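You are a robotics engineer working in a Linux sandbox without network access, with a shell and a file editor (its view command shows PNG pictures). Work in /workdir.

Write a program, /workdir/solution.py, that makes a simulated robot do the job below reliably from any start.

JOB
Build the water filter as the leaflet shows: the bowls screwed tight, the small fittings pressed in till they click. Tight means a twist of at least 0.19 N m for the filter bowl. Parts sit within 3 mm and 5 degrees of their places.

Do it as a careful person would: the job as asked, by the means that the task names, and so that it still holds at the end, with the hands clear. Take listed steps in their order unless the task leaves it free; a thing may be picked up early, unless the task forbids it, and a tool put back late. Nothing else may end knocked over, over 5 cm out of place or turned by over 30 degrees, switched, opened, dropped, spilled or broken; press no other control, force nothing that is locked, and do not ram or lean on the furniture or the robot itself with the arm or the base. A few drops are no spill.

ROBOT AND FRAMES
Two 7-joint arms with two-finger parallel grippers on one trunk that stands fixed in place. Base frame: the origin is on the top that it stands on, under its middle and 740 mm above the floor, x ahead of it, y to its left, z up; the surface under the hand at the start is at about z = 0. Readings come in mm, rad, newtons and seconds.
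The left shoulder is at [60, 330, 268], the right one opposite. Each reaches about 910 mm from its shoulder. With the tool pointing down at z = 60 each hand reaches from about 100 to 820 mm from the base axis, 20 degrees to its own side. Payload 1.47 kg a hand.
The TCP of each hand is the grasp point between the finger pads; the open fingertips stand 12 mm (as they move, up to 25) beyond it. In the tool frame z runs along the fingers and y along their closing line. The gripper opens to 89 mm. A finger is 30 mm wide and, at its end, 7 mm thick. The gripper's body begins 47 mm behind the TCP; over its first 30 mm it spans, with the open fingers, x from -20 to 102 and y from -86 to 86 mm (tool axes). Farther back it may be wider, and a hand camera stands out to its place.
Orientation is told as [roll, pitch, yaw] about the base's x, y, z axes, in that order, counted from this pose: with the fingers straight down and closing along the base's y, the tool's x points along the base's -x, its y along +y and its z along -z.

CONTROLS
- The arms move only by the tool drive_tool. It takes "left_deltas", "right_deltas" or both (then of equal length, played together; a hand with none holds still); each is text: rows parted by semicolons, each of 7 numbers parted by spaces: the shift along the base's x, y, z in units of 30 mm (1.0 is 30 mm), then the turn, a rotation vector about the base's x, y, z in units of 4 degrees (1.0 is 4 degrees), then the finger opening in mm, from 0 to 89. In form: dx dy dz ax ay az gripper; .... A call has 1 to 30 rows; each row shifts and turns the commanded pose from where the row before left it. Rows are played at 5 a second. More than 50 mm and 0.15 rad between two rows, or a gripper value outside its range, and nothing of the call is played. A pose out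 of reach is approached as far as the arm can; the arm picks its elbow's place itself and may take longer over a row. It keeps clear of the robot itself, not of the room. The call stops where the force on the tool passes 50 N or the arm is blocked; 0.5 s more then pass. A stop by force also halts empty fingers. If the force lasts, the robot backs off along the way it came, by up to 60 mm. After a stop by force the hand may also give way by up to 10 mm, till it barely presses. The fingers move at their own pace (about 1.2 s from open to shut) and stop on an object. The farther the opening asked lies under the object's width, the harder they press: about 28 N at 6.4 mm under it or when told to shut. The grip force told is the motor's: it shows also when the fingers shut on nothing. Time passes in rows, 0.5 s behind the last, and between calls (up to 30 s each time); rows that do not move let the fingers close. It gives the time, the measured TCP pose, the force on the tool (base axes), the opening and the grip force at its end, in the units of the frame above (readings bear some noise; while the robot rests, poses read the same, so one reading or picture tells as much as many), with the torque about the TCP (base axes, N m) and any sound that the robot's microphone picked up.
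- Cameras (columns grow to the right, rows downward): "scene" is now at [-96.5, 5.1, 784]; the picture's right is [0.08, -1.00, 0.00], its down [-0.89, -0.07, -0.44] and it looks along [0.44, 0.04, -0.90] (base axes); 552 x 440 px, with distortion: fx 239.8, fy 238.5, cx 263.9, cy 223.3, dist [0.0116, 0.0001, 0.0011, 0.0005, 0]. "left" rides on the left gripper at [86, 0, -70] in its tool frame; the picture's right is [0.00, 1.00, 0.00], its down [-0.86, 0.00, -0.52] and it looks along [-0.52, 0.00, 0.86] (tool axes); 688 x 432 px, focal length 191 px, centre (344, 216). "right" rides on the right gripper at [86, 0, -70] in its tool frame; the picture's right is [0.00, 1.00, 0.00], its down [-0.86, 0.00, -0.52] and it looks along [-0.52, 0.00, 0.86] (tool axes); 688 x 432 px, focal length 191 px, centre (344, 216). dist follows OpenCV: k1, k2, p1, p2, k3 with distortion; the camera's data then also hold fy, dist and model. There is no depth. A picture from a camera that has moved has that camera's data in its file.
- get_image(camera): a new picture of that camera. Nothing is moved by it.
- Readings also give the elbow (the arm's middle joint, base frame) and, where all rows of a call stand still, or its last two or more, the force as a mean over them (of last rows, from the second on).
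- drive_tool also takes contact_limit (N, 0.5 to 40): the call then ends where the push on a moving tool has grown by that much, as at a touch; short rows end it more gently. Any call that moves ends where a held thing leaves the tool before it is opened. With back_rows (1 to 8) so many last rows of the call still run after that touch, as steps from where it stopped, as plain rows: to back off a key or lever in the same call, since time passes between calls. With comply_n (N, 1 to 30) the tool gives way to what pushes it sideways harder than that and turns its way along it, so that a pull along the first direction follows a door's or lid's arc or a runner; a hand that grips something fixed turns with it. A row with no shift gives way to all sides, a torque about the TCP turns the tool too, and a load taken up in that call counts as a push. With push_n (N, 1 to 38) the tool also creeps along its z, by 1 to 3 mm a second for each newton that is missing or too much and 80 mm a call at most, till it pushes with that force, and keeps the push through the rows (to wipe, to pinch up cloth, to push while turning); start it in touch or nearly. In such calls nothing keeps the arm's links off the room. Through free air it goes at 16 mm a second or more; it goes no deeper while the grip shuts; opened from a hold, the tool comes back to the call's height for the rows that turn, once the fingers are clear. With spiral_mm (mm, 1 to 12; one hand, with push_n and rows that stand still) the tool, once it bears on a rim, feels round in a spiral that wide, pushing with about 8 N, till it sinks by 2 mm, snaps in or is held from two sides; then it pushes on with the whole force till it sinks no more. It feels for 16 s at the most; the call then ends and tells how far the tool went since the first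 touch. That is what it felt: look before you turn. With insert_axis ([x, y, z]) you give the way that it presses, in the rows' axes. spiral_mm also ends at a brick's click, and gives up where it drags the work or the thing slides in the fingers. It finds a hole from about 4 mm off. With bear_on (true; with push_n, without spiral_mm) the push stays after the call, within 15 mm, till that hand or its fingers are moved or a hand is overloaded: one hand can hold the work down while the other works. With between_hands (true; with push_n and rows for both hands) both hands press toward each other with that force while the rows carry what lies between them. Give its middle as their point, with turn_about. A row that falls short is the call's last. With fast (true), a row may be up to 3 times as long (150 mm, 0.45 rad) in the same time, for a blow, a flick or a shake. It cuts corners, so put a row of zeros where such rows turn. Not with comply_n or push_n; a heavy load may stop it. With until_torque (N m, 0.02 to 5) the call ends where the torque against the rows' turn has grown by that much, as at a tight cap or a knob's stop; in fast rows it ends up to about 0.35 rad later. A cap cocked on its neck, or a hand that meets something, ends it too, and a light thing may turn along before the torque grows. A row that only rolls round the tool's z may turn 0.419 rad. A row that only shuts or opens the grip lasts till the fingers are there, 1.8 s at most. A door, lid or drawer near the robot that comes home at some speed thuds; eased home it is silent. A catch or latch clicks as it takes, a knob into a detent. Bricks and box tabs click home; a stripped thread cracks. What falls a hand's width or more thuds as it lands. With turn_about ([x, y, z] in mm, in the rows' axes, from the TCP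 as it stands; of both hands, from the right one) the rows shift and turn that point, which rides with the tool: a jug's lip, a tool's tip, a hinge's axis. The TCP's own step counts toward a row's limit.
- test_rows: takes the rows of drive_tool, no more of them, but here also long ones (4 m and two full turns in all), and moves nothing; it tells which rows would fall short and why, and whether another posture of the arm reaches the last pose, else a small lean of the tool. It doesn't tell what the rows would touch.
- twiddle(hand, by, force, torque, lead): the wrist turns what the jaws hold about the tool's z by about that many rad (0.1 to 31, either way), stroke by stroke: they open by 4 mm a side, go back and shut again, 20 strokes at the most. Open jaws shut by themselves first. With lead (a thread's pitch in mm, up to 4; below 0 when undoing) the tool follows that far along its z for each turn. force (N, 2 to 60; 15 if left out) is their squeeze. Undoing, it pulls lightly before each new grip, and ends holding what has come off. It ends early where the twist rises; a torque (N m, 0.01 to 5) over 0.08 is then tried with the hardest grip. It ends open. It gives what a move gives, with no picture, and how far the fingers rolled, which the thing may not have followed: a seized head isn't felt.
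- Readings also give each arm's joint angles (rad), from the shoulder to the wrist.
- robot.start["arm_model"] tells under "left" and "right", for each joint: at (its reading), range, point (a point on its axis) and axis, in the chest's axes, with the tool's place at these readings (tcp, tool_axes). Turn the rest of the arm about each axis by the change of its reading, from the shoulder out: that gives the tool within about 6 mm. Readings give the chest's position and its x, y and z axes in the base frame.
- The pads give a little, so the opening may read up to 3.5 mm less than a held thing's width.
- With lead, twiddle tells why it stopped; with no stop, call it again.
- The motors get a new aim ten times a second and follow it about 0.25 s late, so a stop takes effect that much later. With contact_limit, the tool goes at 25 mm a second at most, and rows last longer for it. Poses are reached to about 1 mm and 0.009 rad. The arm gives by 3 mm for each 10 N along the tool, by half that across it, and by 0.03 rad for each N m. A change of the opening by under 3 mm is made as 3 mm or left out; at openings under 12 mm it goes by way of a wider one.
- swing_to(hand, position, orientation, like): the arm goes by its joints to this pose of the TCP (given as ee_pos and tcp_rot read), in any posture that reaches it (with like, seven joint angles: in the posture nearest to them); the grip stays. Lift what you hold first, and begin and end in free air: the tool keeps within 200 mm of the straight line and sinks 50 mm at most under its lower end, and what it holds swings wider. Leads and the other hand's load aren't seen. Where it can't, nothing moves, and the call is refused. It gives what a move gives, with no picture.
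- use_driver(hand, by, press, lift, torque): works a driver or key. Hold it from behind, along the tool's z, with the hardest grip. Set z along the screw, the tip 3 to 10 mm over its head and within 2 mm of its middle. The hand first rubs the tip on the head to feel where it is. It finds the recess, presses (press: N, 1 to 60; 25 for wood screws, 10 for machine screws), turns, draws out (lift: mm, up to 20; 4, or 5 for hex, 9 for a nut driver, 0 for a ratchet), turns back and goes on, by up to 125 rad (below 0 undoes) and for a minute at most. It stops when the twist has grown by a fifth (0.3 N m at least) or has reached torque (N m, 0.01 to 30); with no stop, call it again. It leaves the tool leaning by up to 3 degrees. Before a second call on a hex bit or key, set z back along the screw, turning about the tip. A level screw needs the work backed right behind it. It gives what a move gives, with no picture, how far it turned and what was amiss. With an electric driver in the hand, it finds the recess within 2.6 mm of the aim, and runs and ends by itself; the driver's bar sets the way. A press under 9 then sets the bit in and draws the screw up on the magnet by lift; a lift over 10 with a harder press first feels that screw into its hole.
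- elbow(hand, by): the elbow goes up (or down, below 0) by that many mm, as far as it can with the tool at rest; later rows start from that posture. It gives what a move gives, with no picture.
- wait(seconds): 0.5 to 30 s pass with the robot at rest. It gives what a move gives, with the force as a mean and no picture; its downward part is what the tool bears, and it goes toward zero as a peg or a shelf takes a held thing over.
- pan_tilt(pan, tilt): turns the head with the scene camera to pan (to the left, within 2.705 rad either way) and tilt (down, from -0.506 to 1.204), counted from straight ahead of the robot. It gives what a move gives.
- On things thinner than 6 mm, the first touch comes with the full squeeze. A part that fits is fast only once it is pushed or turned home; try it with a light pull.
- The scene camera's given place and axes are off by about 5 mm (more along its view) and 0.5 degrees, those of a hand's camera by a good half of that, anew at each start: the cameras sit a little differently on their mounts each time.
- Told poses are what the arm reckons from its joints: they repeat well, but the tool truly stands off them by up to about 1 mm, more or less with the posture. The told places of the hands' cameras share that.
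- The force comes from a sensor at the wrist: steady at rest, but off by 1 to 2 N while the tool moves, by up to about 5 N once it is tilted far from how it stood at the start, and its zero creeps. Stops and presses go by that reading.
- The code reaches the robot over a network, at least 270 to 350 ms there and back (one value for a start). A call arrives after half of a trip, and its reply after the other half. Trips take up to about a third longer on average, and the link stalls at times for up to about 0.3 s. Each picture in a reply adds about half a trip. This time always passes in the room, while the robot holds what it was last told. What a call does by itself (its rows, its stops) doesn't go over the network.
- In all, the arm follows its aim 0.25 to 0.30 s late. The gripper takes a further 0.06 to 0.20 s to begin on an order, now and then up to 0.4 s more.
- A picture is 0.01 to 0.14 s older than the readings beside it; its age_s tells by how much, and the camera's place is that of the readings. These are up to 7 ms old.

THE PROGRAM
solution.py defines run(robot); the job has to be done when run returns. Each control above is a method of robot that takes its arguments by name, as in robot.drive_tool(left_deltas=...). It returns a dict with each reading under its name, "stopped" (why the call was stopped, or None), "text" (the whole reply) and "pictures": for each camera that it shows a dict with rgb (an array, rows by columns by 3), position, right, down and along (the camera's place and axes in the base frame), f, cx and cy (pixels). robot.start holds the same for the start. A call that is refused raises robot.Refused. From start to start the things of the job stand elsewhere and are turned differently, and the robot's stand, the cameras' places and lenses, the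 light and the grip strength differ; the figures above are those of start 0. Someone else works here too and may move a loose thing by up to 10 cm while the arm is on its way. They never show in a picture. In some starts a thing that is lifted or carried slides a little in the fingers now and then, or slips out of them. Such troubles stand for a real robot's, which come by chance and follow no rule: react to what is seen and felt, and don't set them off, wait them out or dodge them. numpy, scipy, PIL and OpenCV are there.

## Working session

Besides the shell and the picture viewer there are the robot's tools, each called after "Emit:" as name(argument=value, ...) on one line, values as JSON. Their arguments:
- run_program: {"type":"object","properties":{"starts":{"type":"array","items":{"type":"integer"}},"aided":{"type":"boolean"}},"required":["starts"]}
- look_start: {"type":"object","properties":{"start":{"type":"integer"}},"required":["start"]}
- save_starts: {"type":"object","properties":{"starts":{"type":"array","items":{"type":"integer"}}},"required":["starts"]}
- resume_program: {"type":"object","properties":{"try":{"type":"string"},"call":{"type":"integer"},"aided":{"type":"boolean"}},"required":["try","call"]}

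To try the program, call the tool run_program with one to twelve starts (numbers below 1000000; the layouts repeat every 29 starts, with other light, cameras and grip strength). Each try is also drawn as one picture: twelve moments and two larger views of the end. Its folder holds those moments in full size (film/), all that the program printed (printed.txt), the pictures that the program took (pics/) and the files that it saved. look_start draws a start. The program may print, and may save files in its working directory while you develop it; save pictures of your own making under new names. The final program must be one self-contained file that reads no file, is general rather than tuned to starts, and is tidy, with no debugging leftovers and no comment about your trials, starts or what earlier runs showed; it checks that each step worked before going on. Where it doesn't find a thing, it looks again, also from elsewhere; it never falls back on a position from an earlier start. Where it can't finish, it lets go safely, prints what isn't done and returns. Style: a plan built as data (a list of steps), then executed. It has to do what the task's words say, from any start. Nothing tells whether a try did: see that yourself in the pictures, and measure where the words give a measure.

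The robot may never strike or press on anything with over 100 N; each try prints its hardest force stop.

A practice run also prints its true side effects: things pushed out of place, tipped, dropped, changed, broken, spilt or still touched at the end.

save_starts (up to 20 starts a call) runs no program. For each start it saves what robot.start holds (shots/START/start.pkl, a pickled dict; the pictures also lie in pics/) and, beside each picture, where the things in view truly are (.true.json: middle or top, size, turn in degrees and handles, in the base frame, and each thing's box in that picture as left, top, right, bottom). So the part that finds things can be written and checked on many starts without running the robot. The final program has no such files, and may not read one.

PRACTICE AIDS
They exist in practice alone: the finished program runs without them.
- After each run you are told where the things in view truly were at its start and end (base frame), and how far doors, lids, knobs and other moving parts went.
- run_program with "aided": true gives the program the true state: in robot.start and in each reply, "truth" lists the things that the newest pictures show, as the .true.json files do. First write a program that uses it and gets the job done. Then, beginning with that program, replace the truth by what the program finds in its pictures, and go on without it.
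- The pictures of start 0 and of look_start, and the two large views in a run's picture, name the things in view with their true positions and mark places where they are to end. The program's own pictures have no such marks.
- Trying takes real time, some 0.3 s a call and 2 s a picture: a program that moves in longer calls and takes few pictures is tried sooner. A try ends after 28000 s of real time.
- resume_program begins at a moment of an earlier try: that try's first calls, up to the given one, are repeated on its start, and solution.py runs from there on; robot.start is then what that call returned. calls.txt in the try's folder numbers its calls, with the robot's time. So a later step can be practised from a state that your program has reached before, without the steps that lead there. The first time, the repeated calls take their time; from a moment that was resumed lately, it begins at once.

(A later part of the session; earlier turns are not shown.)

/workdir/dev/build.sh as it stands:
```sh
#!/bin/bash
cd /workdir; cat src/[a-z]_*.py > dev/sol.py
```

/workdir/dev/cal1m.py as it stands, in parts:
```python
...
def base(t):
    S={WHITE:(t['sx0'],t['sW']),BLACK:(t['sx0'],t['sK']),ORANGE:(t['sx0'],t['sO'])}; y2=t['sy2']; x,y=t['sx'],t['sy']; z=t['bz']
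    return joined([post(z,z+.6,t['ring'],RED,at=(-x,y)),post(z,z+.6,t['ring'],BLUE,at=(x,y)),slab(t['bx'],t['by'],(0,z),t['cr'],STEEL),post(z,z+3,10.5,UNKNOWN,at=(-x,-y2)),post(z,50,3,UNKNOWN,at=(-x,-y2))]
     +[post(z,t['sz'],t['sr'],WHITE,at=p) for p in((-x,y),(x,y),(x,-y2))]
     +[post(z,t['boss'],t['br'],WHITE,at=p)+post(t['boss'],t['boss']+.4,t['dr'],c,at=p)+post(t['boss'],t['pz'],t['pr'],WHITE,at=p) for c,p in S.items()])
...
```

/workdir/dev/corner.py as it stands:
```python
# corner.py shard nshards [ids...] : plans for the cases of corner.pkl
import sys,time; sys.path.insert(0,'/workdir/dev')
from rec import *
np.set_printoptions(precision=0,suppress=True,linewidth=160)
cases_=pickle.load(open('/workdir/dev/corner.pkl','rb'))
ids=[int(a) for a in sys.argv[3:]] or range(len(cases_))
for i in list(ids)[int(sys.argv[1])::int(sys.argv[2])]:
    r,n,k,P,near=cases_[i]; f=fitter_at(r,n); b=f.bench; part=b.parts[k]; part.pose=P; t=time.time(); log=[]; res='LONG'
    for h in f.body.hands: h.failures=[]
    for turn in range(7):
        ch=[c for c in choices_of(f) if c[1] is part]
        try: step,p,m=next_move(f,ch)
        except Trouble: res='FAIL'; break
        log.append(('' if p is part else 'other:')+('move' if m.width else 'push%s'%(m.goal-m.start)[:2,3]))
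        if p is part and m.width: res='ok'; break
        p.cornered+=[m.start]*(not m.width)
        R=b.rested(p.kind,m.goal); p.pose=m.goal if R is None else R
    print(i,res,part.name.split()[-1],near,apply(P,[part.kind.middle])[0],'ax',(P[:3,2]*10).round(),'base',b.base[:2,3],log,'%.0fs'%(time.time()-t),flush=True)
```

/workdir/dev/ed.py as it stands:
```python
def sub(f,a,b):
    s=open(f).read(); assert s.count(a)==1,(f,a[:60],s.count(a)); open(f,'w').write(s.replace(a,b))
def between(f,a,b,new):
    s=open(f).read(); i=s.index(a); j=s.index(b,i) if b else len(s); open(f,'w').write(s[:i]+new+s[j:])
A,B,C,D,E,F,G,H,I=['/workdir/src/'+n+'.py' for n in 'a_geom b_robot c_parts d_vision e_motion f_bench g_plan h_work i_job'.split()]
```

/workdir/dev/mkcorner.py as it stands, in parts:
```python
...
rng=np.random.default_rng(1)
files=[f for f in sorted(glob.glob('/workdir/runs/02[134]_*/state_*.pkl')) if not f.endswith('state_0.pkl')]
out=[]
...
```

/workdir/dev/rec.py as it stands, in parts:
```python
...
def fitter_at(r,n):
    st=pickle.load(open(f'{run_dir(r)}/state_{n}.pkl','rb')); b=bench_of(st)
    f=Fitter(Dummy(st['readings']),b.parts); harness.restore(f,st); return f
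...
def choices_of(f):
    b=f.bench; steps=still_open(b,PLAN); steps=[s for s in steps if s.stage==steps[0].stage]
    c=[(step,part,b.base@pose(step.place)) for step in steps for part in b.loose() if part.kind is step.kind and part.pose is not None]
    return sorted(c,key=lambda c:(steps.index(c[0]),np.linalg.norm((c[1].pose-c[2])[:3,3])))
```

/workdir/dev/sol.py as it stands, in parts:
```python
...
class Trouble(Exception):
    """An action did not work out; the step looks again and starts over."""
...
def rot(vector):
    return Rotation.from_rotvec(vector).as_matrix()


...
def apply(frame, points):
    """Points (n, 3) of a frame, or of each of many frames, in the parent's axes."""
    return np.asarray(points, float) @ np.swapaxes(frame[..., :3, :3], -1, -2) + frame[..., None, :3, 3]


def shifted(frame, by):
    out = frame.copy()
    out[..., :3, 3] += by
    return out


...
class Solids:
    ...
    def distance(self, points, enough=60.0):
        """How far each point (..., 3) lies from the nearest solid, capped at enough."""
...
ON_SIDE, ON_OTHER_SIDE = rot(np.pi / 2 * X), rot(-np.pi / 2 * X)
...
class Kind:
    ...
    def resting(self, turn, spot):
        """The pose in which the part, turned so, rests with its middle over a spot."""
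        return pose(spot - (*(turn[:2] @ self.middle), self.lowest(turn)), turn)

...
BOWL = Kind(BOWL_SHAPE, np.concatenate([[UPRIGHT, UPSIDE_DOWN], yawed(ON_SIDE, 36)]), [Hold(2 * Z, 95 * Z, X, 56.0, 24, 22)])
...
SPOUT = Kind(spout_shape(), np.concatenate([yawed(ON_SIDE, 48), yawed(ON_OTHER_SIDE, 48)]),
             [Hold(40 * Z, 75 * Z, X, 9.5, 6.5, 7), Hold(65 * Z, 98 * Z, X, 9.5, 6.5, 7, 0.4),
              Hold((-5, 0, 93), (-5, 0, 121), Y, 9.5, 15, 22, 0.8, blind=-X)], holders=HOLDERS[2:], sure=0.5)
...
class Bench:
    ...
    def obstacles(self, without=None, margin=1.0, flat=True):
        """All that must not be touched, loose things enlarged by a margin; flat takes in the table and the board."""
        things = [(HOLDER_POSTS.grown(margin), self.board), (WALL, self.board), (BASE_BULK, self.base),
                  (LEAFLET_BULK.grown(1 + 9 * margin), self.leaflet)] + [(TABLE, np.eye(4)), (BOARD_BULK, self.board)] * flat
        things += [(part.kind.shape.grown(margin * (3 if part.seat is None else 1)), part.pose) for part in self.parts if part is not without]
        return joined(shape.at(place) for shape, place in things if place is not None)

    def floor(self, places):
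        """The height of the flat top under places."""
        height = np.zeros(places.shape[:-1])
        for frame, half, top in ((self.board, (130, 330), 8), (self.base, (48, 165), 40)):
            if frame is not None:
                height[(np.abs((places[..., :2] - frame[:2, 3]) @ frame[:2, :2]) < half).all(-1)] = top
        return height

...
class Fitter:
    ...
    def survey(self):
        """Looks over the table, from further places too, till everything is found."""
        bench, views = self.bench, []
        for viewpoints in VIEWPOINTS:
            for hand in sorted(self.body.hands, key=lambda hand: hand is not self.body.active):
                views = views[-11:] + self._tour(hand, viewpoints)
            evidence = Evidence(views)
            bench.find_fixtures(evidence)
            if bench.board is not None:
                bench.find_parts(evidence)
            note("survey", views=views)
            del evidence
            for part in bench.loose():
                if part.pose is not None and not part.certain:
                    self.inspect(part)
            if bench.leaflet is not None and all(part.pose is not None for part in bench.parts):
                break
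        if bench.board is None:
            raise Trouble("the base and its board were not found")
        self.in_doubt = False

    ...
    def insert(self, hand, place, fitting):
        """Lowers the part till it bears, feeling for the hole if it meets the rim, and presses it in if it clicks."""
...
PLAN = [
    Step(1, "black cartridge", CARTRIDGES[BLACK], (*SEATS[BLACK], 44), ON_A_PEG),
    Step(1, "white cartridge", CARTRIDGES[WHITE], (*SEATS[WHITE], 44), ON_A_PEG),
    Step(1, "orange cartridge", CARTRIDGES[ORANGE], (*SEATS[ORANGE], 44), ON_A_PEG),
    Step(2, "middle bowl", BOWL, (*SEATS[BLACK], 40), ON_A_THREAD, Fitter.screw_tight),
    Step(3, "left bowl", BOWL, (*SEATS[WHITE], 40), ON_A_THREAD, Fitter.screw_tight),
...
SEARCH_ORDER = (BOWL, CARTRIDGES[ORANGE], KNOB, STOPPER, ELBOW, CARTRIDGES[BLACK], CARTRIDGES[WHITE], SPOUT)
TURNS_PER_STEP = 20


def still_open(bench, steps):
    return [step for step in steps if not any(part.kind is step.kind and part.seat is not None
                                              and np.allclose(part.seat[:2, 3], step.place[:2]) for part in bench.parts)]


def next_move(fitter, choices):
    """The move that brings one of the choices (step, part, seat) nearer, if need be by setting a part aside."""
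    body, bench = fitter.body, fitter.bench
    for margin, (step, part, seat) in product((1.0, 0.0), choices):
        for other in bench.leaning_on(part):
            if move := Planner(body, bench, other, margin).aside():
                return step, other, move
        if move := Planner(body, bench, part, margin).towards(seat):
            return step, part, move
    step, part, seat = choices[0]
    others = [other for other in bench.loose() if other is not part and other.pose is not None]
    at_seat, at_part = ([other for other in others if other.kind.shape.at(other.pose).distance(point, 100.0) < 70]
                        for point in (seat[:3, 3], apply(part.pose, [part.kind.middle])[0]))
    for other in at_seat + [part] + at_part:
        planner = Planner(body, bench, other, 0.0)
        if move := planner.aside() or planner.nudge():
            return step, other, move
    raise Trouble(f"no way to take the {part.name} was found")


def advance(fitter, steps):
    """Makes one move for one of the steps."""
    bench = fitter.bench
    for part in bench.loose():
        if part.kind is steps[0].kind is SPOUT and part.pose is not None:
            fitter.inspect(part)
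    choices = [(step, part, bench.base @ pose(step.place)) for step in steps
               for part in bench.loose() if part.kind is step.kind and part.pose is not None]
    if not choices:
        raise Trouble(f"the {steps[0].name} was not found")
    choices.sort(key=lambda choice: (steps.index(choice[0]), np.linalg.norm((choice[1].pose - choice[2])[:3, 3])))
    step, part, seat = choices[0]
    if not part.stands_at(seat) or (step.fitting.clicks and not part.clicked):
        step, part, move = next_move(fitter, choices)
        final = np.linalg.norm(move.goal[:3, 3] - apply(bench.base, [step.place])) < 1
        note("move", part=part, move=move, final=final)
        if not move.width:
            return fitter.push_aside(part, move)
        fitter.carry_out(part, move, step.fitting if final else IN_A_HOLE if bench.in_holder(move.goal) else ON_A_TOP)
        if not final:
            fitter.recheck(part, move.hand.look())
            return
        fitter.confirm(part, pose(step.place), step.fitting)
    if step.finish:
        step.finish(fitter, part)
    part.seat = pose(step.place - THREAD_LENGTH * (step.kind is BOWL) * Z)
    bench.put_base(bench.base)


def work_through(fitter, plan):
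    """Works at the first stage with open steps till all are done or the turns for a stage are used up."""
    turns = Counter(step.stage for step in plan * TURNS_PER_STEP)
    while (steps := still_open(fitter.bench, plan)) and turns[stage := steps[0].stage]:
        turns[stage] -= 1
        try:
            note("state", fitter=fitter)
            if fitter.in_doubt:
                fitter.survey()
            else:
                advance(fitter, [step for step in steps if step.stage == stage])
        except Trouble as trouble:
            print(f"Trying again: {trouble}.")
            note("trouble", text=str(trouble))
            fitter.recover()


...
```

```bash
cd /workdir; cat dev/planall.sh; time bash dev/planall.sh 2>&1 | cut -c1-200 | tail -40
```

```text
#!/bin/bash
cd /workdir/dev; export OMP_NUM_THREADS=1 OPENBLAS_NUM_THREADS=1
echo ${@:-$(seq 0 28)} | tr ' ' '\n' | xargs -P2 -n1 python3 plan.py > /tmp/plan.txt 2>&1; sort -n /tmp/plan.txt
0: n10  bl:l14>15 wh:l29>60 or:l30>60 bo:l33>60 bo:r0>0 bo:r38>52 st:l14>15BED(358,-90) st:l52>38 el:l16>15BED(331,-106) el:r60>30UP(368,411) el:l30>30 kn:l0>0 sp:l30>30UP(267,-4) t49
1: n10  bl:r0>0 wh:l15>15 or:r45>15BED(486,-358) or:r38>52 bo:l29>60 bo:l15>15 bo:r62>38 st:r45>45 el:r62>30UP(368,310) el:r30>30 kn:l1>0 sp:l1>0UP(268,-105) t43
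2: n10  bl:r0>0 wh:r30>30 or:l38>52 bo:l30>60 bo:l38>52 bo:r41>60 st:l15>15BED(320,-211) st:r52>38 el:r38>52UP(368,310) el:r30>30 kn:l0>0 sp:l4>0UP(268,-105) t35
3: n10  bl:l45>45 wh:l38>52 or:l0>0 bo:l29>60 bo:l30>60 bo:r41>60 st:l18>15BED(351,-119) st:l52>38 el:r15>15BED(404,145) el:l60>30UP(368,411) el:l30>30 kn:l1>0 sp:l30>30UP(267,-4) t43
4: n10  bl:r15>15 wh:l29>60 or:l1>0 bo:l33>60 bo:r37>52 bo:l29>60 st:l58>38 el:l7>15BED(327,-219) el:r60>30UP(368,309) el:r30>30 kn:l2>0 sp:l30>30UP(267,-105) t37
5: n10  bl:r0>0 wh:r15>15 or:l30>60 bo:l30>60 bo:l15>15BED(359,497) bo:r45>45 bo:r30>60 st:r38>52 el:r38>52UP(368,310) el:l30>30 kn:l0>0 sp:l30>30UP(268,-105) t32
6: n10  bl:r15>15 wh:r45>45 bo:r49>45UP(380,-321) or:l30>60 bo:l30>60 bo:l30>60 bo:l15>15 st:l2>0BED(366,-156) st:l52>38 el:l2>0BED(331,-158) el:r60>30UP(366,359) el:l30>30 kn:l2>0 sp:l1>0UP(266,-55) 
7: n10  bl:l15>15 wh:l31>60 or:l37>52 bo:l15>15 bo:r0>0 bo:r43>60 st:l2>0BED(366,-154) st:l52>38 el:r35>52UP(367,360) el:l30>30 kn:l1>0 sp:l2>0UP(267,-54) t34
8: n10  bl:l15>15 wh:l30>60 or:l0>0 bo:l30>60 bo:l30>60 bo:l30>60 st:r45>45 PUSH:r40>40[-30. -52.] el:r30>60UP(368,310) el:l30>30 kn:l0>0 sp:l30>30UP(268,-105) t88
9: n10  bl:r0>0 wh:l16>15 or:l15>15 bo:r33>60 bo:r15>15 bo:l37>52 st:r17>15BED(358,75) st:r52>38 el:r38>52UP(317,260) el:l30>30 kn:l2>0 sp:l2>0UP(217,-155) t34
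10: n10  bl:l30>60 wh:r21>15BED(436,-491) wh:r38>52 or:l0>0 bo:l0>0BED(307,430) bo:l0>0 bo:l38>52 bo:r30>60 st:r15>15BED(380,33) st:r45>45 el:l52>38UP(368,310) el:l30>30 kn:l0>0 sp:l4>0UP(268,-105) t4
11: n10  bl:r0>0 wh:r30>30 or:l0>0 bo:l30>60 bo:l0>0BED(347,-244) bo:l38>52 bo:l30>60 st:r52>38 el:r30>60UP(368,310) el:r30>30 kn:l0>0 sp:l30>30UP(268,-105) t14
12: n10  bl:r0>0 wh:l15>15 or:l15>15 bo:l0>0 bo:l30>60 bo:r60>30 st:l54>38 el:l52>38UP(318,260) el:l30>30 kn:l1>0 sp:l3>0UP(217,-155) t13
13: n10  bl:r30>30 wh:r30>60 or:l0>0 bo:l29>60 bo:l33>60 bo:l37>52 st:l50>38 el:l19>52UP(367,360) el:l30>30 kn:r1>0 sp:r1>0UP(267,-54) t13
14: n10  bl:r0>0 wh:l15>15 or:l15>15BED(316,453) or:l38>52 bo:l30>60 bo:r0>0 bo:r38>52 st:l0>0BED(326,-205) st:r52>38 el:r38>52UP(368,310) el:r30>30 kn:l0>0 sp:l30>30UP(268,-105) t17
15: n10  bl:r15>15 wh:r30>30 or:l0>0 bo:l0>0 bo:r40>52 bo:r40>52 st:r45>45 el:r0>0BED(376,202) el:l60>30UP(368,310) el:l30>30 kn:l0>0 sp:l4>0UP(268,-105) t15
16: n10  bl:l15>15 wh:r38>52 or:l0>0BED(396,-106) or:l38>52 bo:l30>60 bo:l30>30 bo:l30>60 st:l54>38 el:l0>0BED(316,-172) el:r60>30UP(368,360) el:l30>30 kn:l0>0 sp:l4>0UP(268,-55) t21
17: n10  bl:r15>15 wh:l15>15 or:l0>0 bo:l30>60 bo:l45>45 bo:l33>60 st:l52>38 el:r0>0BED(316,202) el:l60>30UP(318,310) el:l30>30 kn:l0>0 sp:l4>0UP(218,-105) t16
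18: n10  bl:l15>15 wh:l16>15 or:l53>38 bo:l16>15BED(302,-244) bo:l30>60 bo:l38>52 bo:l29>60 st:l28>60BED(326,424) st:l45>45 el:l65>30UP(367,310) el:l30>30 kn:l1>0 sp:l30>30UP(268,-105) t16
19: n10  bl:l0>0 wh:l53>38 bo:r15>0BED(425,-418) or:r60>30 bo:l52>38 bo:r30>60 bo:r38>52 st:l2>30BED(341,-190) st:r52>38 el:l3>0BED(331,-207) el:r60>30UP(368,310) el:l30>30 kn:l2>0 sp:l3>0UP(267,-104)
20: n10  bl:r0>0 wh:l15>15 or:l0>0 bo:l30>60 bo:l0>0BED(322,-195) bo:r38>52 bo:l30>60 st:l52>38 el:l0>0BED(348,-197) el:r60>30UP(368,310) el:r30>30 kn:l0>0 sp:l30>30UP(268,-105) t18
21: n10  bl:r0>0 wh:r30>60 bo:r17>15BED(335,-528) or:r15>15 bo:r45>45 bo:r15>15 bo:l52>38 st:l29>60BED(335,391) st:r52>38 PUSH:l40>40[-72. -54.] el:r6>0BED(312,-223) el:r60>30UP(317,260) el:r30>30 kn:
22: n10  bl:r0>0 wh:r30>60 or:l15>15 bo:r29>60 bo:r29>60 bo:r38>52 st:l51>38 el:l31>30 kn:l11>15 sp:l2>0UP(217,-154) t9
23: n10  bl:l30>30 wh:l15>15 or:l15>15 bo:l38>52 bo:l15>15 bo:l38>52 st:l45>45 el:r30>30BED(381,72) el:r52>38UP(368,310) el:r30>30 kn:l0>0 sp:l4>0UP(268,-105) t16
24: n10  bl:r0>0 wh:r30>30 or:r21>15BED(436,-323) or:r38>52 bo:r30>60 bo:r38>52 bo:l0>0BED(322,-195) bo:r38>52 st:l52>38 el:l38>52UP(368,310) el:l30>30 kn:l30>30 sp:l30>30UP(268,-105) t18
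25: n9  bl:r15>15 wh:r15>15 or:l30>60 bo:l45>45 bo:r0>0 bo:r38>52 el:l0>0BED(370,-179) el:l38>52 kn:l0>0 sp:l30>30UP(268,-55) t12
26: n10  bl:r33>60 wh:l15>15 or:l38>52 bo:r0>0BED(307,-420) bo:r30>60 bo:l30>60 bo:r38>52 st:r52>38 el:r15>15BED(396,27) el:r52>38UP(368,310) el:r30>30 kn:l0>0 sp:l30>30UP(268,-105) t19
27: n10  bl:r15>15 wh:r15>15 or:l30>60 bo:l38>52 bo:r0>0 bo:r38>52 st:l52>38 el:l0>0BED(312,523) el:l60>30UP(368,410) el:l30>30 kn:l0>0 sp:l4>0UP(268,-5) t16
28: n10  bl:l0>0 wh:l15>15 or:l0>0 bo:l33>60 bo:r0>0 bo:l0>0 st:l30>60BED(326,424) st:l45>45 el:r0>0BED(389,29) el:l52>38UP(368,310) el:l30>30 kn:l0>0 sp:l4>0UP(268,-105) t16
real	7m9.022s
user	13m33.971s
sys	0m15.751s
```

```bash
cd /workdir; sed -n 1,100p src/a_geom.py; sed -n '1,/^class Evidence/p' src/d_vision.py; cat dev/final.py; for w in 120 130 140 150; do echo $w $(cat src/*.py | grep -v "note(" | awk -v w=$w 'length>w' | wc -l); done; which black ruff yapf autopep8 pyflakes flake8 pylint
```

```text
"""Assembles the water filter of the leaflet with two arms and their hand cameras.

Lengths are in mm and angles in rad. A pose is a 4x4 matrix in the robot's base frame. A part's own frame has its
origin at its foot and z along the axis on which it is mounted.
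"""
import re
from collections import Counter, namedtuple
from contextlib import suppress
from dataclasses import dataclass, field
from functools import cache
from itertools import islice, pairwise, product

import cv2
import numpy as np
from scipy.sparse.csgraph import dijkstra
from scipy.spatial.transform import Rotation

cv2.setNumThreads(1)

HANDS = ("left", "right")
X, Y, Z = np.eye(3)
DEG = np.pi / 180
GREY, BEIGE, STEEL, WHITE, BLACK, BLUE, RED, GREEN, ORANGE, CHROME, GLASS = range(11)
UNKNOWN = -1


class Trouble(Exception):
    """An action did not work out; the step looks again and starts over."""


class Refusal(Trouble):
    """The robot would not carry out an order, and nothing has moved."""


# ---------------------------------------------------------------------------------------------------- geometry

def unit(v):
    v = np.asarray(v, float)
    return v / np.maximum(np.linalg.norm(v, axis=-1, keepdims=True), 1e-12)


def cross(a, b):
    return a[..., [1, 2, 0]] * b[..., [2, 0, 1]] - a[..., [2, 0, 1]] * b[..., [1, 2, 0]]


def rot(vector):
    return Rotation.from_rotvec(vector).as_matrix()


def rotvec(matrix):
    return Rotation.from_matrix(matrix).as_rotvec()


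def pose(place=(0, 0, 0), turn=np.eye(3)):
    place, turn = np.asarray(place, float), np.asarray(turn, float)
    out = np.zeros(np.broadcast_shapes(place.shape[:-1], turn.shape[:-2]) + (4, 4))
    out[..., :3, :3], out[..., :3, 3], out[..., 3, 3] = turn, place, 1
    return out


def inverse(frame):
    back = np.swapaxes(frame[..., :3, :3], -1, -2)
    return pose(-(back @ frame[..., :3, 3:])[..., 0], back)


def apply(frame, points):
    """Points (n, 3) of a frame, or of each of many frames, in the parent's axes."""
    return np.asarray(points, float) @ np.swapaxes(frame[..., :3, :3], -1, -2) + frame[..., None, :3, 3]


def shifted(frame, by):
    out = frame.copy()
    out[..., :3, 3] += by
    return out


def turned(frame, vector, about):
    """The frame turned by a rotation vector about a point."""
    turn = rot(vector)
    return pose(about + turn @ (frame[:3, 3] - about), turn @ frame[:3, :3])


def angle_between(a, b):
    return float(np.arccos(np.clip(unit(a) @ unit(b), -1, 1)))


def axes_along(z, x=X):
    """A rotation whose third column is z and whose first is as near to x as can be."""
    z = unit(z)
    if abs(z @ unit(x)) > 0.999:
        x = Y if abs(z[1]) < 0.9 else X
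    y = unit(cross(z, np.asarray(x, float)))
    return np.column_stack([cross(y, z), y, z])


def line_of_poses(start, end, step=25.0, turn_step=0.11):
    """Evenly spaced poses after start up to end."""
    turn, way = rotvec(end[:3, :3] @ start[:3, :3].T), end[:3, 3] - start[:3, 3]
    count = max(1, int(np.ceil(max(np.linalg.norm(way) / step, np.linalg.norm(turn) / turn_step))))
    share = np.arange(1, count + 1)[:, None] / count
# ---------------------------------------------------------------------------------------------------- pictures

# How plain colours look against the table: mean and spread of log brightness, red over green and green over blue.
SHADES = [
    (GREY, (-0.05, -0.002, -0.002), (0.22, 0.014, 0.019)), (BEIGE, (-0.03, 0.065, 0.125), (0.26, 0.018, 0.032)),
    (STEEL, (0.12, -0.018, -0.026), (0.20, 0.013, 0.017)), (WHITE, (0.38, 0.006, 0.005), (0.17, 0.016, 0.021)),
    (WHITE, (-0.15, 0.020, 0.030), (0.30, 0.014, 0.020)), (BLACK, (-1.15, 0.015, -0.008), (0.36, 0.026, 0.036)),
    (BLUE, (-0.40, -0.20, -0.23), (0.33, 0.080, 0.060)), (BLUE, (-0.65, -0.07, -0.12), (0.25, 0.045, 0.050)),
    (RED, (-0.55, 0.46, 0.04), (0.32, 0.100, 0.060)), (GREEN, (-0.55, -0.27, 0.22), (0.34, 0.090, 0.065)),
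    (ORANGE, (-0.30, 0.26, 0.38), (0.35, 0.045, 0.085))]
Fit = namedtuple("Fit", "pose match seen")
Edges = namedtuple("Edges", "points normals pixels found")


def likeness(rgb):
    """How likely pixels, scaled so that the table is 1, show each plain colour; the colour is the first axis."""
    r, g, b = np.moveaxis(rgb + np.float32(0.06), -1, 0)
    features = np.log((r + g + b) / 3.18), (r - g) / (r + g), (g - b) / (g + b)
    odds = np.zeros((CHROME, *r.shape), np.float32)
    for colour, means, spreads in SHADES:
        off = 1 + sum(((feature - mean) / spread) ** 2 for feature, mean, spread in zip(features, means, spreads)) / 7
        odds[colour] += 1 / (off * off) ** 2 / off / float(np.prod(spreads))
    return odds / odds.sum(0)


def firmness(shifts, turns, axes=np.eye(3)):
    """How firmly a guessed pose is held, from its likely errors along and about the axes."""
    both = np.kron(np.eye(2), axes)
    return both @ np.diag(1 / np.r_[np.broadcast_to(shifts, 3), np.broadcast_to(turns, 3)] ** 2) @ both.T


class View:
    """A hand camera's picture, with the robot's own parts that may show in it."""

    def __init__(self, picture, frame, robot):
        self.picture = picture
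        self.rgb, self.f, self.centre = picture["rgb"], picture["f"], np.array([picture["cx"], picture["cy"]]) - 0.5
        self.frame, self.robot = frame, robot
        self.size = np.array(self.rgb.shape[1::-1])
        sample = cv2.blur(self.rgb[:self.size[1] * 2 // 3], (5, 5))[::4, ::4].reshape(-1, 3).astype(np.float32) + 1
        sample = sample[sample.mean(1) > 0.6 * np.median(sample)]
        tint = np.abs(np.log(sample[:, 0] / sample[:, 2]) - 0.1) + np.abs(np.log(sample[:, 0] / sample[:, 1]) - 0.04)
        self.table = np.median(sample[tint <= max(np.quantile(tint, 0.25), 0.2)], 0)
        self._maps = None

    eye = property(lambda self: self.frame[:3, 3])

    def project(self, points):
        local = (points - self.eye) @ self.frame[:3, :3]
        return self.centre + self.f * local[..., :2] / np.maximum(local[..., 2:], 1), local[..., 2]

    def rays(self, pixels):
        return (pixels - self.centre) / self.f @ self.frame[:3, :2].T + self.frame[:3, 2]

    def shows(self, points, margin=3):
        pixels, depth = self.project(points)
        return (depth > 15) & (pixels > margin).all(-1) & (pixels < self.size - 1 - margin).all(-1)

    def sample(self, pixels):
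        x, y = np.moveaxis(pixels.astype(np.float32), -1, 0)
        return cv2.remap(self.rgb, x, y, cv2.INTER_LINEAR, borderMode=cv2.BORDER_REPLICATE) / self.table

    def map_of(self, colour):
        """The likeness of every pixel to a colour; chrome shows as a crowd of edges."""
        if self._maps is None:
            smooth = cv2.GaussianBlur(self.rgb / self.table, (0, 0), 0.8)
            shade = np.log(smooth + np.float32(0.1))
            busy = sum(np.abs(cv2.Sobel(shade, -1, *order)) for order in ((1, 0), (0, 1))).mean(2)
            busy = np.clip(cv2.GaussianBlur(busy, (0, 0), 2) * 1.6 - 0.25, 0, 1)
            self._maps = (255 * np.concatenate([likeness(smooth), busy[None]])).astype(np.uint8)
        return self._maps[colour] / np.float32(255)

    def cover(self, solids, margin=2):
        """Which pixels the solids cover."""
        mask = np.zeros(self.size[::-1], np.uint8)
        for k in range(len(solids)):
            pixels, depth = self.project(solids[k:k + 1].skin(max(solids.halves[k].max() / 4, solids.halves[k].min() / 2)))
            if (depth > 5).sum() > 2:
                cv2.fillConvexPoly(mask, cv2.convexHull(np.clip(pixels[depth > 5], -9000, 9000).round().astype(np.int32)), 1)
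        return cv2.dilate(mask, np.ones((2 * margin + 1,) * 2, np.uint8)) > 0

    def edges(self, own, scene, reach):
        """Follows the visible outline of the solids and finds the picture's edge within reach pixels of each point."""
        distance = max(np.linalg.norm(own.frames[:, :3, 3] - self.eye, axis=1).min(), 60)
        points, ways = own.outline(self.eye, 2.5 * distance / self.f)
        inside = self.shows(points, 4)
        if inside.sum() < 5:
            return None
        points, ways = points[inside], ways[inside]
        pixels, depth = self.project(points)
        normals = unit(self.project(points + 0.1 * ways)[0] - pixels)[:, ::-1] * (-1, 1)
        all_ = own + scene[scene.colours != GLASS] + self.robot
        hits, numbers = all_.cast(self.eye, self.rays(np.concatenate([pixels - 1.2 * normals, pixels + 1.2 * normals, pixels])))
        numbers = numbers.reshape(3, -1)[:2]
        colours = np.where(numbers < 0, UNKNOWN, all_.colours[numbers])
        is_own = (numbers >= 0) & (numbers < len(own)) & (colours != UNKNOWN)
        by_finger = (numbers >= len(all_) - len(self.robot)) & (colours == BLACK)
        keep = (hits[-len(depth):] > depth - 1.5) & (colours[0] != colours[1]) & is_own.any(0) & ~by_finger.any(0)
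        if keep.sum() < 5:
            return None
        points, pixels, normals, colours = points[keep], pixels[keep], normals[keep], colours[:, keep]
        offsets, found = self._search(pixels, normals, colours, reach)
        return Edges(points, normals, pixels + offsets[:, None] * normals, found)

    def _search(self, pixels, normals, colours, reach):
        """Where along each normal the first colour gives way to the second, and whether it does.

        Chrome has no colour of its own and is full of edges, of which the outermost are preferred.
        """
        steps, lines = np.arange(-reach - 2.5, reach + 3), np.arange(len(pixels))
        rgb = self.sample(pixels[:, None] + steps[:, None] * normals[:, None])
        like = np.concatenate([likeness(rgb), np.zeros((2, *rgb.shape[:2]), np.float32)])
        lead = like[colours[0], lines] - like[colours[1], lines]
        count = 2 * reach + 1
        contrast = sum(weight * lead[:, k:k + count] for k, weight in enumerate((0.25, 0.4, 0.35, -0.35, -0.4, -0.25)))
        shade = np.log(rgb + 0.1)
        change = sum(weight * shade[:, k + 1:k + 1 + count] for k, weight in enumerate((0.5, 0.5, -0.5, -0.5)))
        steepness = np.linalg.norm(change, axis=2)
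        sharpness, away = steepness / (steepness + 0.3), np.arange(-reach, reach + 1) / reach
        shiny = (colours[0] == CHROME)[:, None] * 1.0 - (colours[1] == CHROME)[:, None]
        response = np.where(shiny, sharpness + 0.6 * np.clip(contrast, 0, 1) + 0.12 * shiny * away,
                            0.5 * np.clip(contrast / 0.2, 0, 1) * sharpness + np.minimum(contrast, 1))
        best = (response - 0.2 * away ** 2).argmax(1)
        slopes = (rgb[:, :-1] - rgb[:, 1:])[lines[:, None], best[:, None] + np.arange(5)]
        slopes = np.maximum(np.einsum("nkc,nc->nk", slopes, unit(change[lines, best])), 0)
        slopes = np.maximum(slopes - 0.2 * slopes.max(1, keepdims=True), 0) + 1e-6
        return best - reach + slopes @ np.arange(-2, 3) / slopes.sum(1), response[lines, best] > 0.35

    def misfit(self, edges, points):
        """How many pixels the found edges lie from the points, and how that changes as the points move."""
        pixels, depth = self.project(points)
        slant = ((pixels - self.centre) * edges.normals).sum(1) / self.f
        rates = np.column_stack([edges.normals, -slant]) @ self.frame[:3, :3].T * (self.f / np.maximum(depth, 1))[:, None]
        return ((edges.pixels - pixels) * edges.normals).sum(1), rates


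def fit(shape, guess, views, scene, firm, reaches=(8, 4, 2), pivot=None):
    """Moves a shape from a guessed pose till its outline lies on the edges in the views."""
    shape = shape[shape.colours != GLASS]
    pivot = shape.frames[:, :3, 3].mean(0) if pivot is None else pivot
    place, traced = guess, []
    for reach in reaches:
        traced = [(view, view.edges(shape.at(place), scene, reach)) for view in views]
        traced = [(view, edges, apply(inverse(place), edges.points)) for view, edges in traced if edges]
        for scale in (0.6 * reach, 0.35 * reach, 0.25 * reach):
            middle = apply(place, [pivot])[0]
            away = np.r_[middle - apply(guess, [pivot])[0], rotvec(place[:3, :3] @ guess[:3, :3].T)]
            gram, pull = firm.copy(), -firm @ away
            for view, edges, local in traced:
                points = apply(place, local)
                errors, rates = view.misfit(edges, points)
                rates = np.hstack([rates, cross(points - middle, rates)])
                weights = edges.found / (1 + (errors / scale) ** 2) * min(1, 30 / len(errors)) / max(scale, 0.7) ** 2
                gram, pull = gram + rates.T * weights @ rates, pull + rates.T @ (weights * errors)
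            step = np.linalg.solve(gram, pull)
            place = shifted(turned(place, step[3:], middle), step[:3])
    hits = [edges.found & (np.abs(view.misfit(edges, apply(place, local))[0]) < 1.2) for view, edges, local in traced]
    seen = sum(map(len, hits))
    return Fit(place, sum(map(np.sum, hits)) / (seen + 3), seen)


def mount_from(views):
    """The camera's true place on the tool, from views of the open fingers given in the tool frame."""
    tips = fit(OPEN_TIPS, np.eye(4), views, Solids(), firmness(3.0, 0.003), (9, 5, 2, 2), CAMERA_MOUNT[:3, 3])
    return inverse(tips.pose) @ CAMERA_MOUNT if tips.match > 0.5 else CAMERA_MOUNT


def best_views(views, point, count=4):
    """The nearest views in which the robot does not hide the point."""
    views = [view for view in views if view.shows(point, 8) and view.robot.cast(view.eye, (point - view.eye)[None])[0][0] > 1]
    return sorted(views, key=lambda view: np.linalg.norm(view.eye - point))[:count]


class Evidence:
import re,glob
s=''.join(open(f).read() for f in sorted(glob.glob('/workdir/src/[a-z]_*.py')))
s=re.sub(r'\n\ndef note\(.*?\n(?:    .*\n)*','',s)
s=''.join(l for l in s.splitlines(True) if not re.search(r'^\s*note\(|# DEV$|self\.why|self\.total',l.rstrip()))
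s=re.sub(r'\n+# -{60,}(.*)\n+',lambda m:'\n\n\n# '+'-'*100+m[1]+'\n\n',s)
s=re.sub(r'(# -{60,}.*\n\n)(def |class |@)',r'\1\n\2',s) if False else s
assert 'note(' not in s and 'DEV' not in s
compile(s,'s','exec'); open('/workdir/solution.py','w').write(s); print(len(s.splitlines()),'lines')
120 104
130 45
140 13
150 3which: no black in (/usr/local/sbin:/usr/local/bin:/usr/sbin:/usr/bin:/sbin:/bin)
which: no ruff in (/usr/local/sbin:/usr/local/bin:/usr/sbin:/usr/bin:/sbin:/bin)
which: no yapf in (/usr/local/sbin:/usr/local/bin:/usr/sbin:/usr/bin:/sbin:/bin)
which: no autopep8 in (/usr/local/sbin:/usr/local/bin:/usr/sbin:/usr/bin:/sbin:/bin)
which: no pyflakes in (/usr/local/sbin:/usr/local/bin:/usr/sbin:/usr/bin:/sbin:/bin)
which: no flake8 in (/usr/local/sbin:/usr/local/bin:/usr/sbin:/usr/bin:/sbin:/bin)
which: no pylint in (/usr/local/sbin:/usr/local/bin:/usr/sbin:/usr/bin:/sbin:/bin)
```

```bash
cd /workdir; cp dev/corner.pkl dev/corner_a.pkl; cat > dev/mkcorner2.py <<'E'
# dropped parts lying on the base -> corner.pkl
import sys; sys.path.insert(0,'/workdir/dev')
from rec import *
rng=np.random.default_rng(2)
files=[f for f in sorted(glob.glob('/workdir/runs/02[134]_*/state_*.pkl')) if not f.endswith('state_0.pkl')]
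out=[]
while len(out)<40:
    fn=files[rng.integers(len(files))]; r,n=fn.split('/')[-2],int(fn.split('_')[-1][:-4])
    f=fitter_at(r,n); b=f.bench
    if b.base is None or f.in_doubt or not still_open(b,PLAN) or any(p.pose is None for p in b.parts): continue
    ch=choices_of(f)
    if not ch: continue
    step,part,seat=ch[0]; kind=part.kind
    if kind in (BOWL,SPOUT): continue
    walls=b.obstacles(part,0.0,flat=False)
    for _ in range(60):
        xy=seat[:2,3]+rng.normal(size=2)*25
        if b.floor(xy[None])[0]<40: continue
        P=shifted(kind.resting(rot(rng.random()*2*np.pi*Z)@ON_SIDE,np.r_[xy,0]),40.3*Z)
        if walls.distance(apply(P,kind.skin)).min()>0:
            out.append((r,n,b.parts.index(part),P,['top',(xy-b.base[:2,3]).round()])); break
pickle.dump(out,open('/workdir/dev/corner.pkl','wb'))
E
OMP_NUM_THREADS=1 python3 dev/mkcorner2.py; (OMP_NUM_THREADS=1 timeout 550 python3 dev/corner.py 0 2 > /tmp/c0.txt 2>&1 &  OMP_NUM_THREADS=1 timeout 550 python3 dev/corner.py 1 2 > /tmp/c1.txt 2>&1; wait); cat /tmp/c0.txt /tmp/c1.txt | wc -l; cat /tmp/c0.txt /tmp/c1.txt | grep -v "\['move'\]" | sort -n | cut -c1-220
```

```text
40
19 ok elbow ['top', array([ 40., 119.])] [287. 254.  48.] ax [ 7. -7.  0.] base [248. 136.] ['push[ 60. -67.]', 'move'] 28s
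22 FAIL stopper ['top', array([ -7., 127.])] [239. 163.  49.] ax [7. 7. 0.] base [246.  36.] [] 17s
36 ok knob ['top', array([ -34., -114.])] [ 163. -129.   53.] ax [ 9. -4.  0.] base [197. -15.] ['push[-22.  56.]', 'move'] 28s
```

```bash
cd /workdir; python3 - <<'E'
import sys; sys.path.insert(0,'dev')
from ed import *
sub(A,'''    """The robot would not carry out an order, and nothing has moved."""
''','''    """The robot would not carry out an order, and nothing has moved."""


class Impasse(Trouble):
    """A part cannot be found or reached, so that there is nothing to try but to look again."""
''')
sub(I,'raise Trouble(f"no way to take','raise Impasse(f"no way to take')
sub(I,'raise Trouble(f"the {steps[0].name} was not found")','raise Impasse(f"the {steps[0].name} was not found")')
sub(H,'raise Trouble("the base and its board were not found")','raise Impasse("the base and its board were not found")')
sub(I,"TURNS_PER_STEP = 20\n","TURNS_PER_STEP, TURNS_PER_IMPASSE = 40, 8\n")
sub(I,"and turns[stage := steps[0].stage]:","and turns[stage := steps[0].stage] > 0:")
sub(I,'''        except Trouble as trouble:
            print(f"Trying again: {trouble}.")
''','''        except (Trouble, ValueError) as trouble:
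            turns[stage] -= TURNS_PER_IMPASSE * isinstance(trouble, (Impasse, ValueError))
            print(f"Trying again: {trouble}.")
''')
E
bash dev/build.sh; cp dev/sol.py /tmp/before_format.py; grep -n "" src/[a-e]_*.py | awk '{l=$0; sub(/^[^:]*:[0-9]*:/,"",l); if (length(l)>120 && l !~ /^ *note\(/) print}' | sed 's/^src\/\(.\)_[a-z]*.py/\1/'
```

```text
a:153:        x, y, z = np.abs(rows[:, :3] @ np.transpose(points).astype(np.float32) + rows[:, 3:]).reshape(3, len(relative), len(points))
a:179:                np.minimum.at(out, some, (self._depths(back[which] @ frames[some], balls[:, :3], which) - balls[:, 3]).min(1))
a:260:    return [(middle, (np.linalg.norm(group[:, :3] - middle, axis=1) + group[:, 3]).max(), group) for middle, group in zip(middles, groups)]
b:23:                         ((12, 51, 11, 16), (-12, 51, 11, 16), (0, 52, -15, 24), (0, 66, -48, 28), (0, 36, -90, 44))], float)
b:46:                  + block((-11, 11), (side * (half + 7), side * (half + 13)), (tip - 40, tip - 9), BLACK) for side in (-1, 1))
b:56:        pieces += [rod(np.add(root, 17 * X), np.subtract(root, 17 * X), 8, BLACK), rod(root, (0, side * 20, -76), 9, BLACK),
b:78:    tips, palm = np.vstack([pads(wide).skin(10.0), tips[tips[:, 2] > fingertip(shut) - 1]]), palm[PALM.distance(palm) > -0.5]
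b:129:        outer, radii = np.concatenate([balls[:, WRIST], apply(tools, HAND_BALLS[:, :3])], 1), np.r_[ARM_BALLS[WRIST, 4], HAND_BALLS[:, 3]]
b:130:        apart = np.linalg.norm(outer[:, :, None] - balls[:, None, UPPER_ARM], axis=3) - radii[:, None] - ARM_BALLS[UPPER_ARM, 4]
b:152:        """Postures, with the elbow swung to various sides, that reach the targets, and the number of each one's target."""
b:191:        near, far = np.linalg.norm((wrists - self.foot)[..., :2], axis=-1), np.linalg.norm(wrists - self.foot - 268 * Z, axis=-1)
b:198:        return cramped + 0.25 * np.abs(joints[..., 2]) + 0.15 * np.abs(joints[..., 4]) + np.maximum(-joints[..., 1] - 1.2, 0)
c:21:ELBOW_SHAPE = joined([post(13.9, 37.4, 7.7, BLUE), post(37.4, 39.6, 5.3, BLUE), rod((0, 0, 30.2), (-23.8, 0, 30.2), 7.7, BLUE),
c:31:    + [post(32, 44.1, 22.2, WHITE, at=place) + post(44.1, 44.5, 21.3, colour, at=place) + post(44, 60, 7.2, WHITE, at=place)
c:103:        return (frames[:, :3, 3] @ turn[2] - halves[:, 2] * upright - halves[:, 0] * np.sqrt(np.maximum(1 - upright ** 2, 0))).min()
c:129:                           [Hold(2 * Z, 70 * Z, X, 35.0, 17.4, 19), Hold((16, 0, 36), (-16, 0, 36), Z, 72.5, 17.4, 10, 1.0)],
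c:131:BOWL = Kind(BOWL_SHAPE, np.concatenate([[UPRIGHT, UPSIDE_DOWN], yawed(ON_SIDE, 36)]), [Hold(2 * Z, 95 * Z, X, 56.0, 24, 22)])
c:132:STOPPER = Kind(STOPPER_SHAPE, np.concatenate([[UPSIDE_DOWN], ROLLED]), [Hold(14 * Z, 31.5 * Z, X, 18.5, 9.3, 9), Hold(1 * Z, 13 * Z, X, 9.0, 9.3, 7, 0.8),
c:133:                                                                      Hold((4, 0, 16.4), (-4, 0, 16.4), Z, 31.0, 9.3, 7, 0.8)], holders=HOLDERS)
c:134:ELBOW = Kind(ELBOW_SHAPE, FLAT, [Hold((-10, 0, 24), (-10, 0, 36.5), X, 35.5, 7.8, 8), Hold((-3, 0, 22), (-3, 0, 37), Y, 15.5, 12, 12),
c:135:                                 Hold((-4, 0, 20), (4, 0, 20), Z, 39.0, 7.8, 7, 0.4), Hold((0, 0, 14), (0, 0, 21), X, 15.5, 7.8, 4, 0.6),
d:77:            pixels, depth = self.project(solids[k:k + 1].skin(max(solids.halves[k].max() / 4, solids.halves[k].min() / 2)))
d:79:                cv2.fillConvexPoly(mask, cv2.convexHull(np.clip(pixels[depth > 5], -9000, 9000).round().astype(np.int32)), 1)
d:93:        hits, numbers = all_.cast(self.eye, self.rays(np.concatenate([pixels - 1.2 * normals, pixels + 1.2 * normals, pixels])))
d:133:        rates = np.column_stack([edges.normals, -slant]) @ self.frame[:3, :3].T * (self.f / np.maximum(depth, 1))[:, None]
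d:170:    views = [view for view in views if view.shows(point, 8) and view.robot.cast(view.eye, (point - view.eye)[None])[0][0] > 1]
d:192:        pairs = [np.dstack([view.map_of(colour) * mask * 255, mask * 255]).astype(np.uint8) for view, mask in zip(self.views, self.open)]
d:196:                lens = np.array([[view.f, 0, view.centre[0]], [0, view.f, view.centre[1]], [0, 0, 1]]) @ view.frame[:3, :3].T
d:198:                total += cv2.warpPerspective(pair, lens @ plane, self.COUNT[1::-1].tolist(), flags=cv2.INTER_LINEAR | cv2.WARP_INVERSE_MAP)
d:232:            if all(np.linalg.norm(place + ends @ turn.T - apply(other, ends), axis=1).max() > apart for other in picked):
d:243:            total = total + weight * grids[colour].take((cells @ strides)[:, None] + steps @ strides, mode="clip").mean(1)
e:52:        return self.body.frame + other.arm.solids(other.joints)[:len(ARM_BALLS)] + (fingers(other.gap) + PALM).at(other.tool)
e:71:        rows = [" ".join(f"{value:.4f}" for value in (*shift / 30, *turn / (4 * DEG), self.opening)) for shift, turn in zip(shifts, turns)]
e:110:        reply = self.body.call("swing_to", hand=self.name, position=target[:3, 3].tolist(), orientation=angles.tolist(), like=joints.tolist())
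e:124:            return self.arm.clearance(np.linspace(a, b, int(np.abs(b - a).max() / 0.06) + 2), obstacles, True).min() >= needed
```

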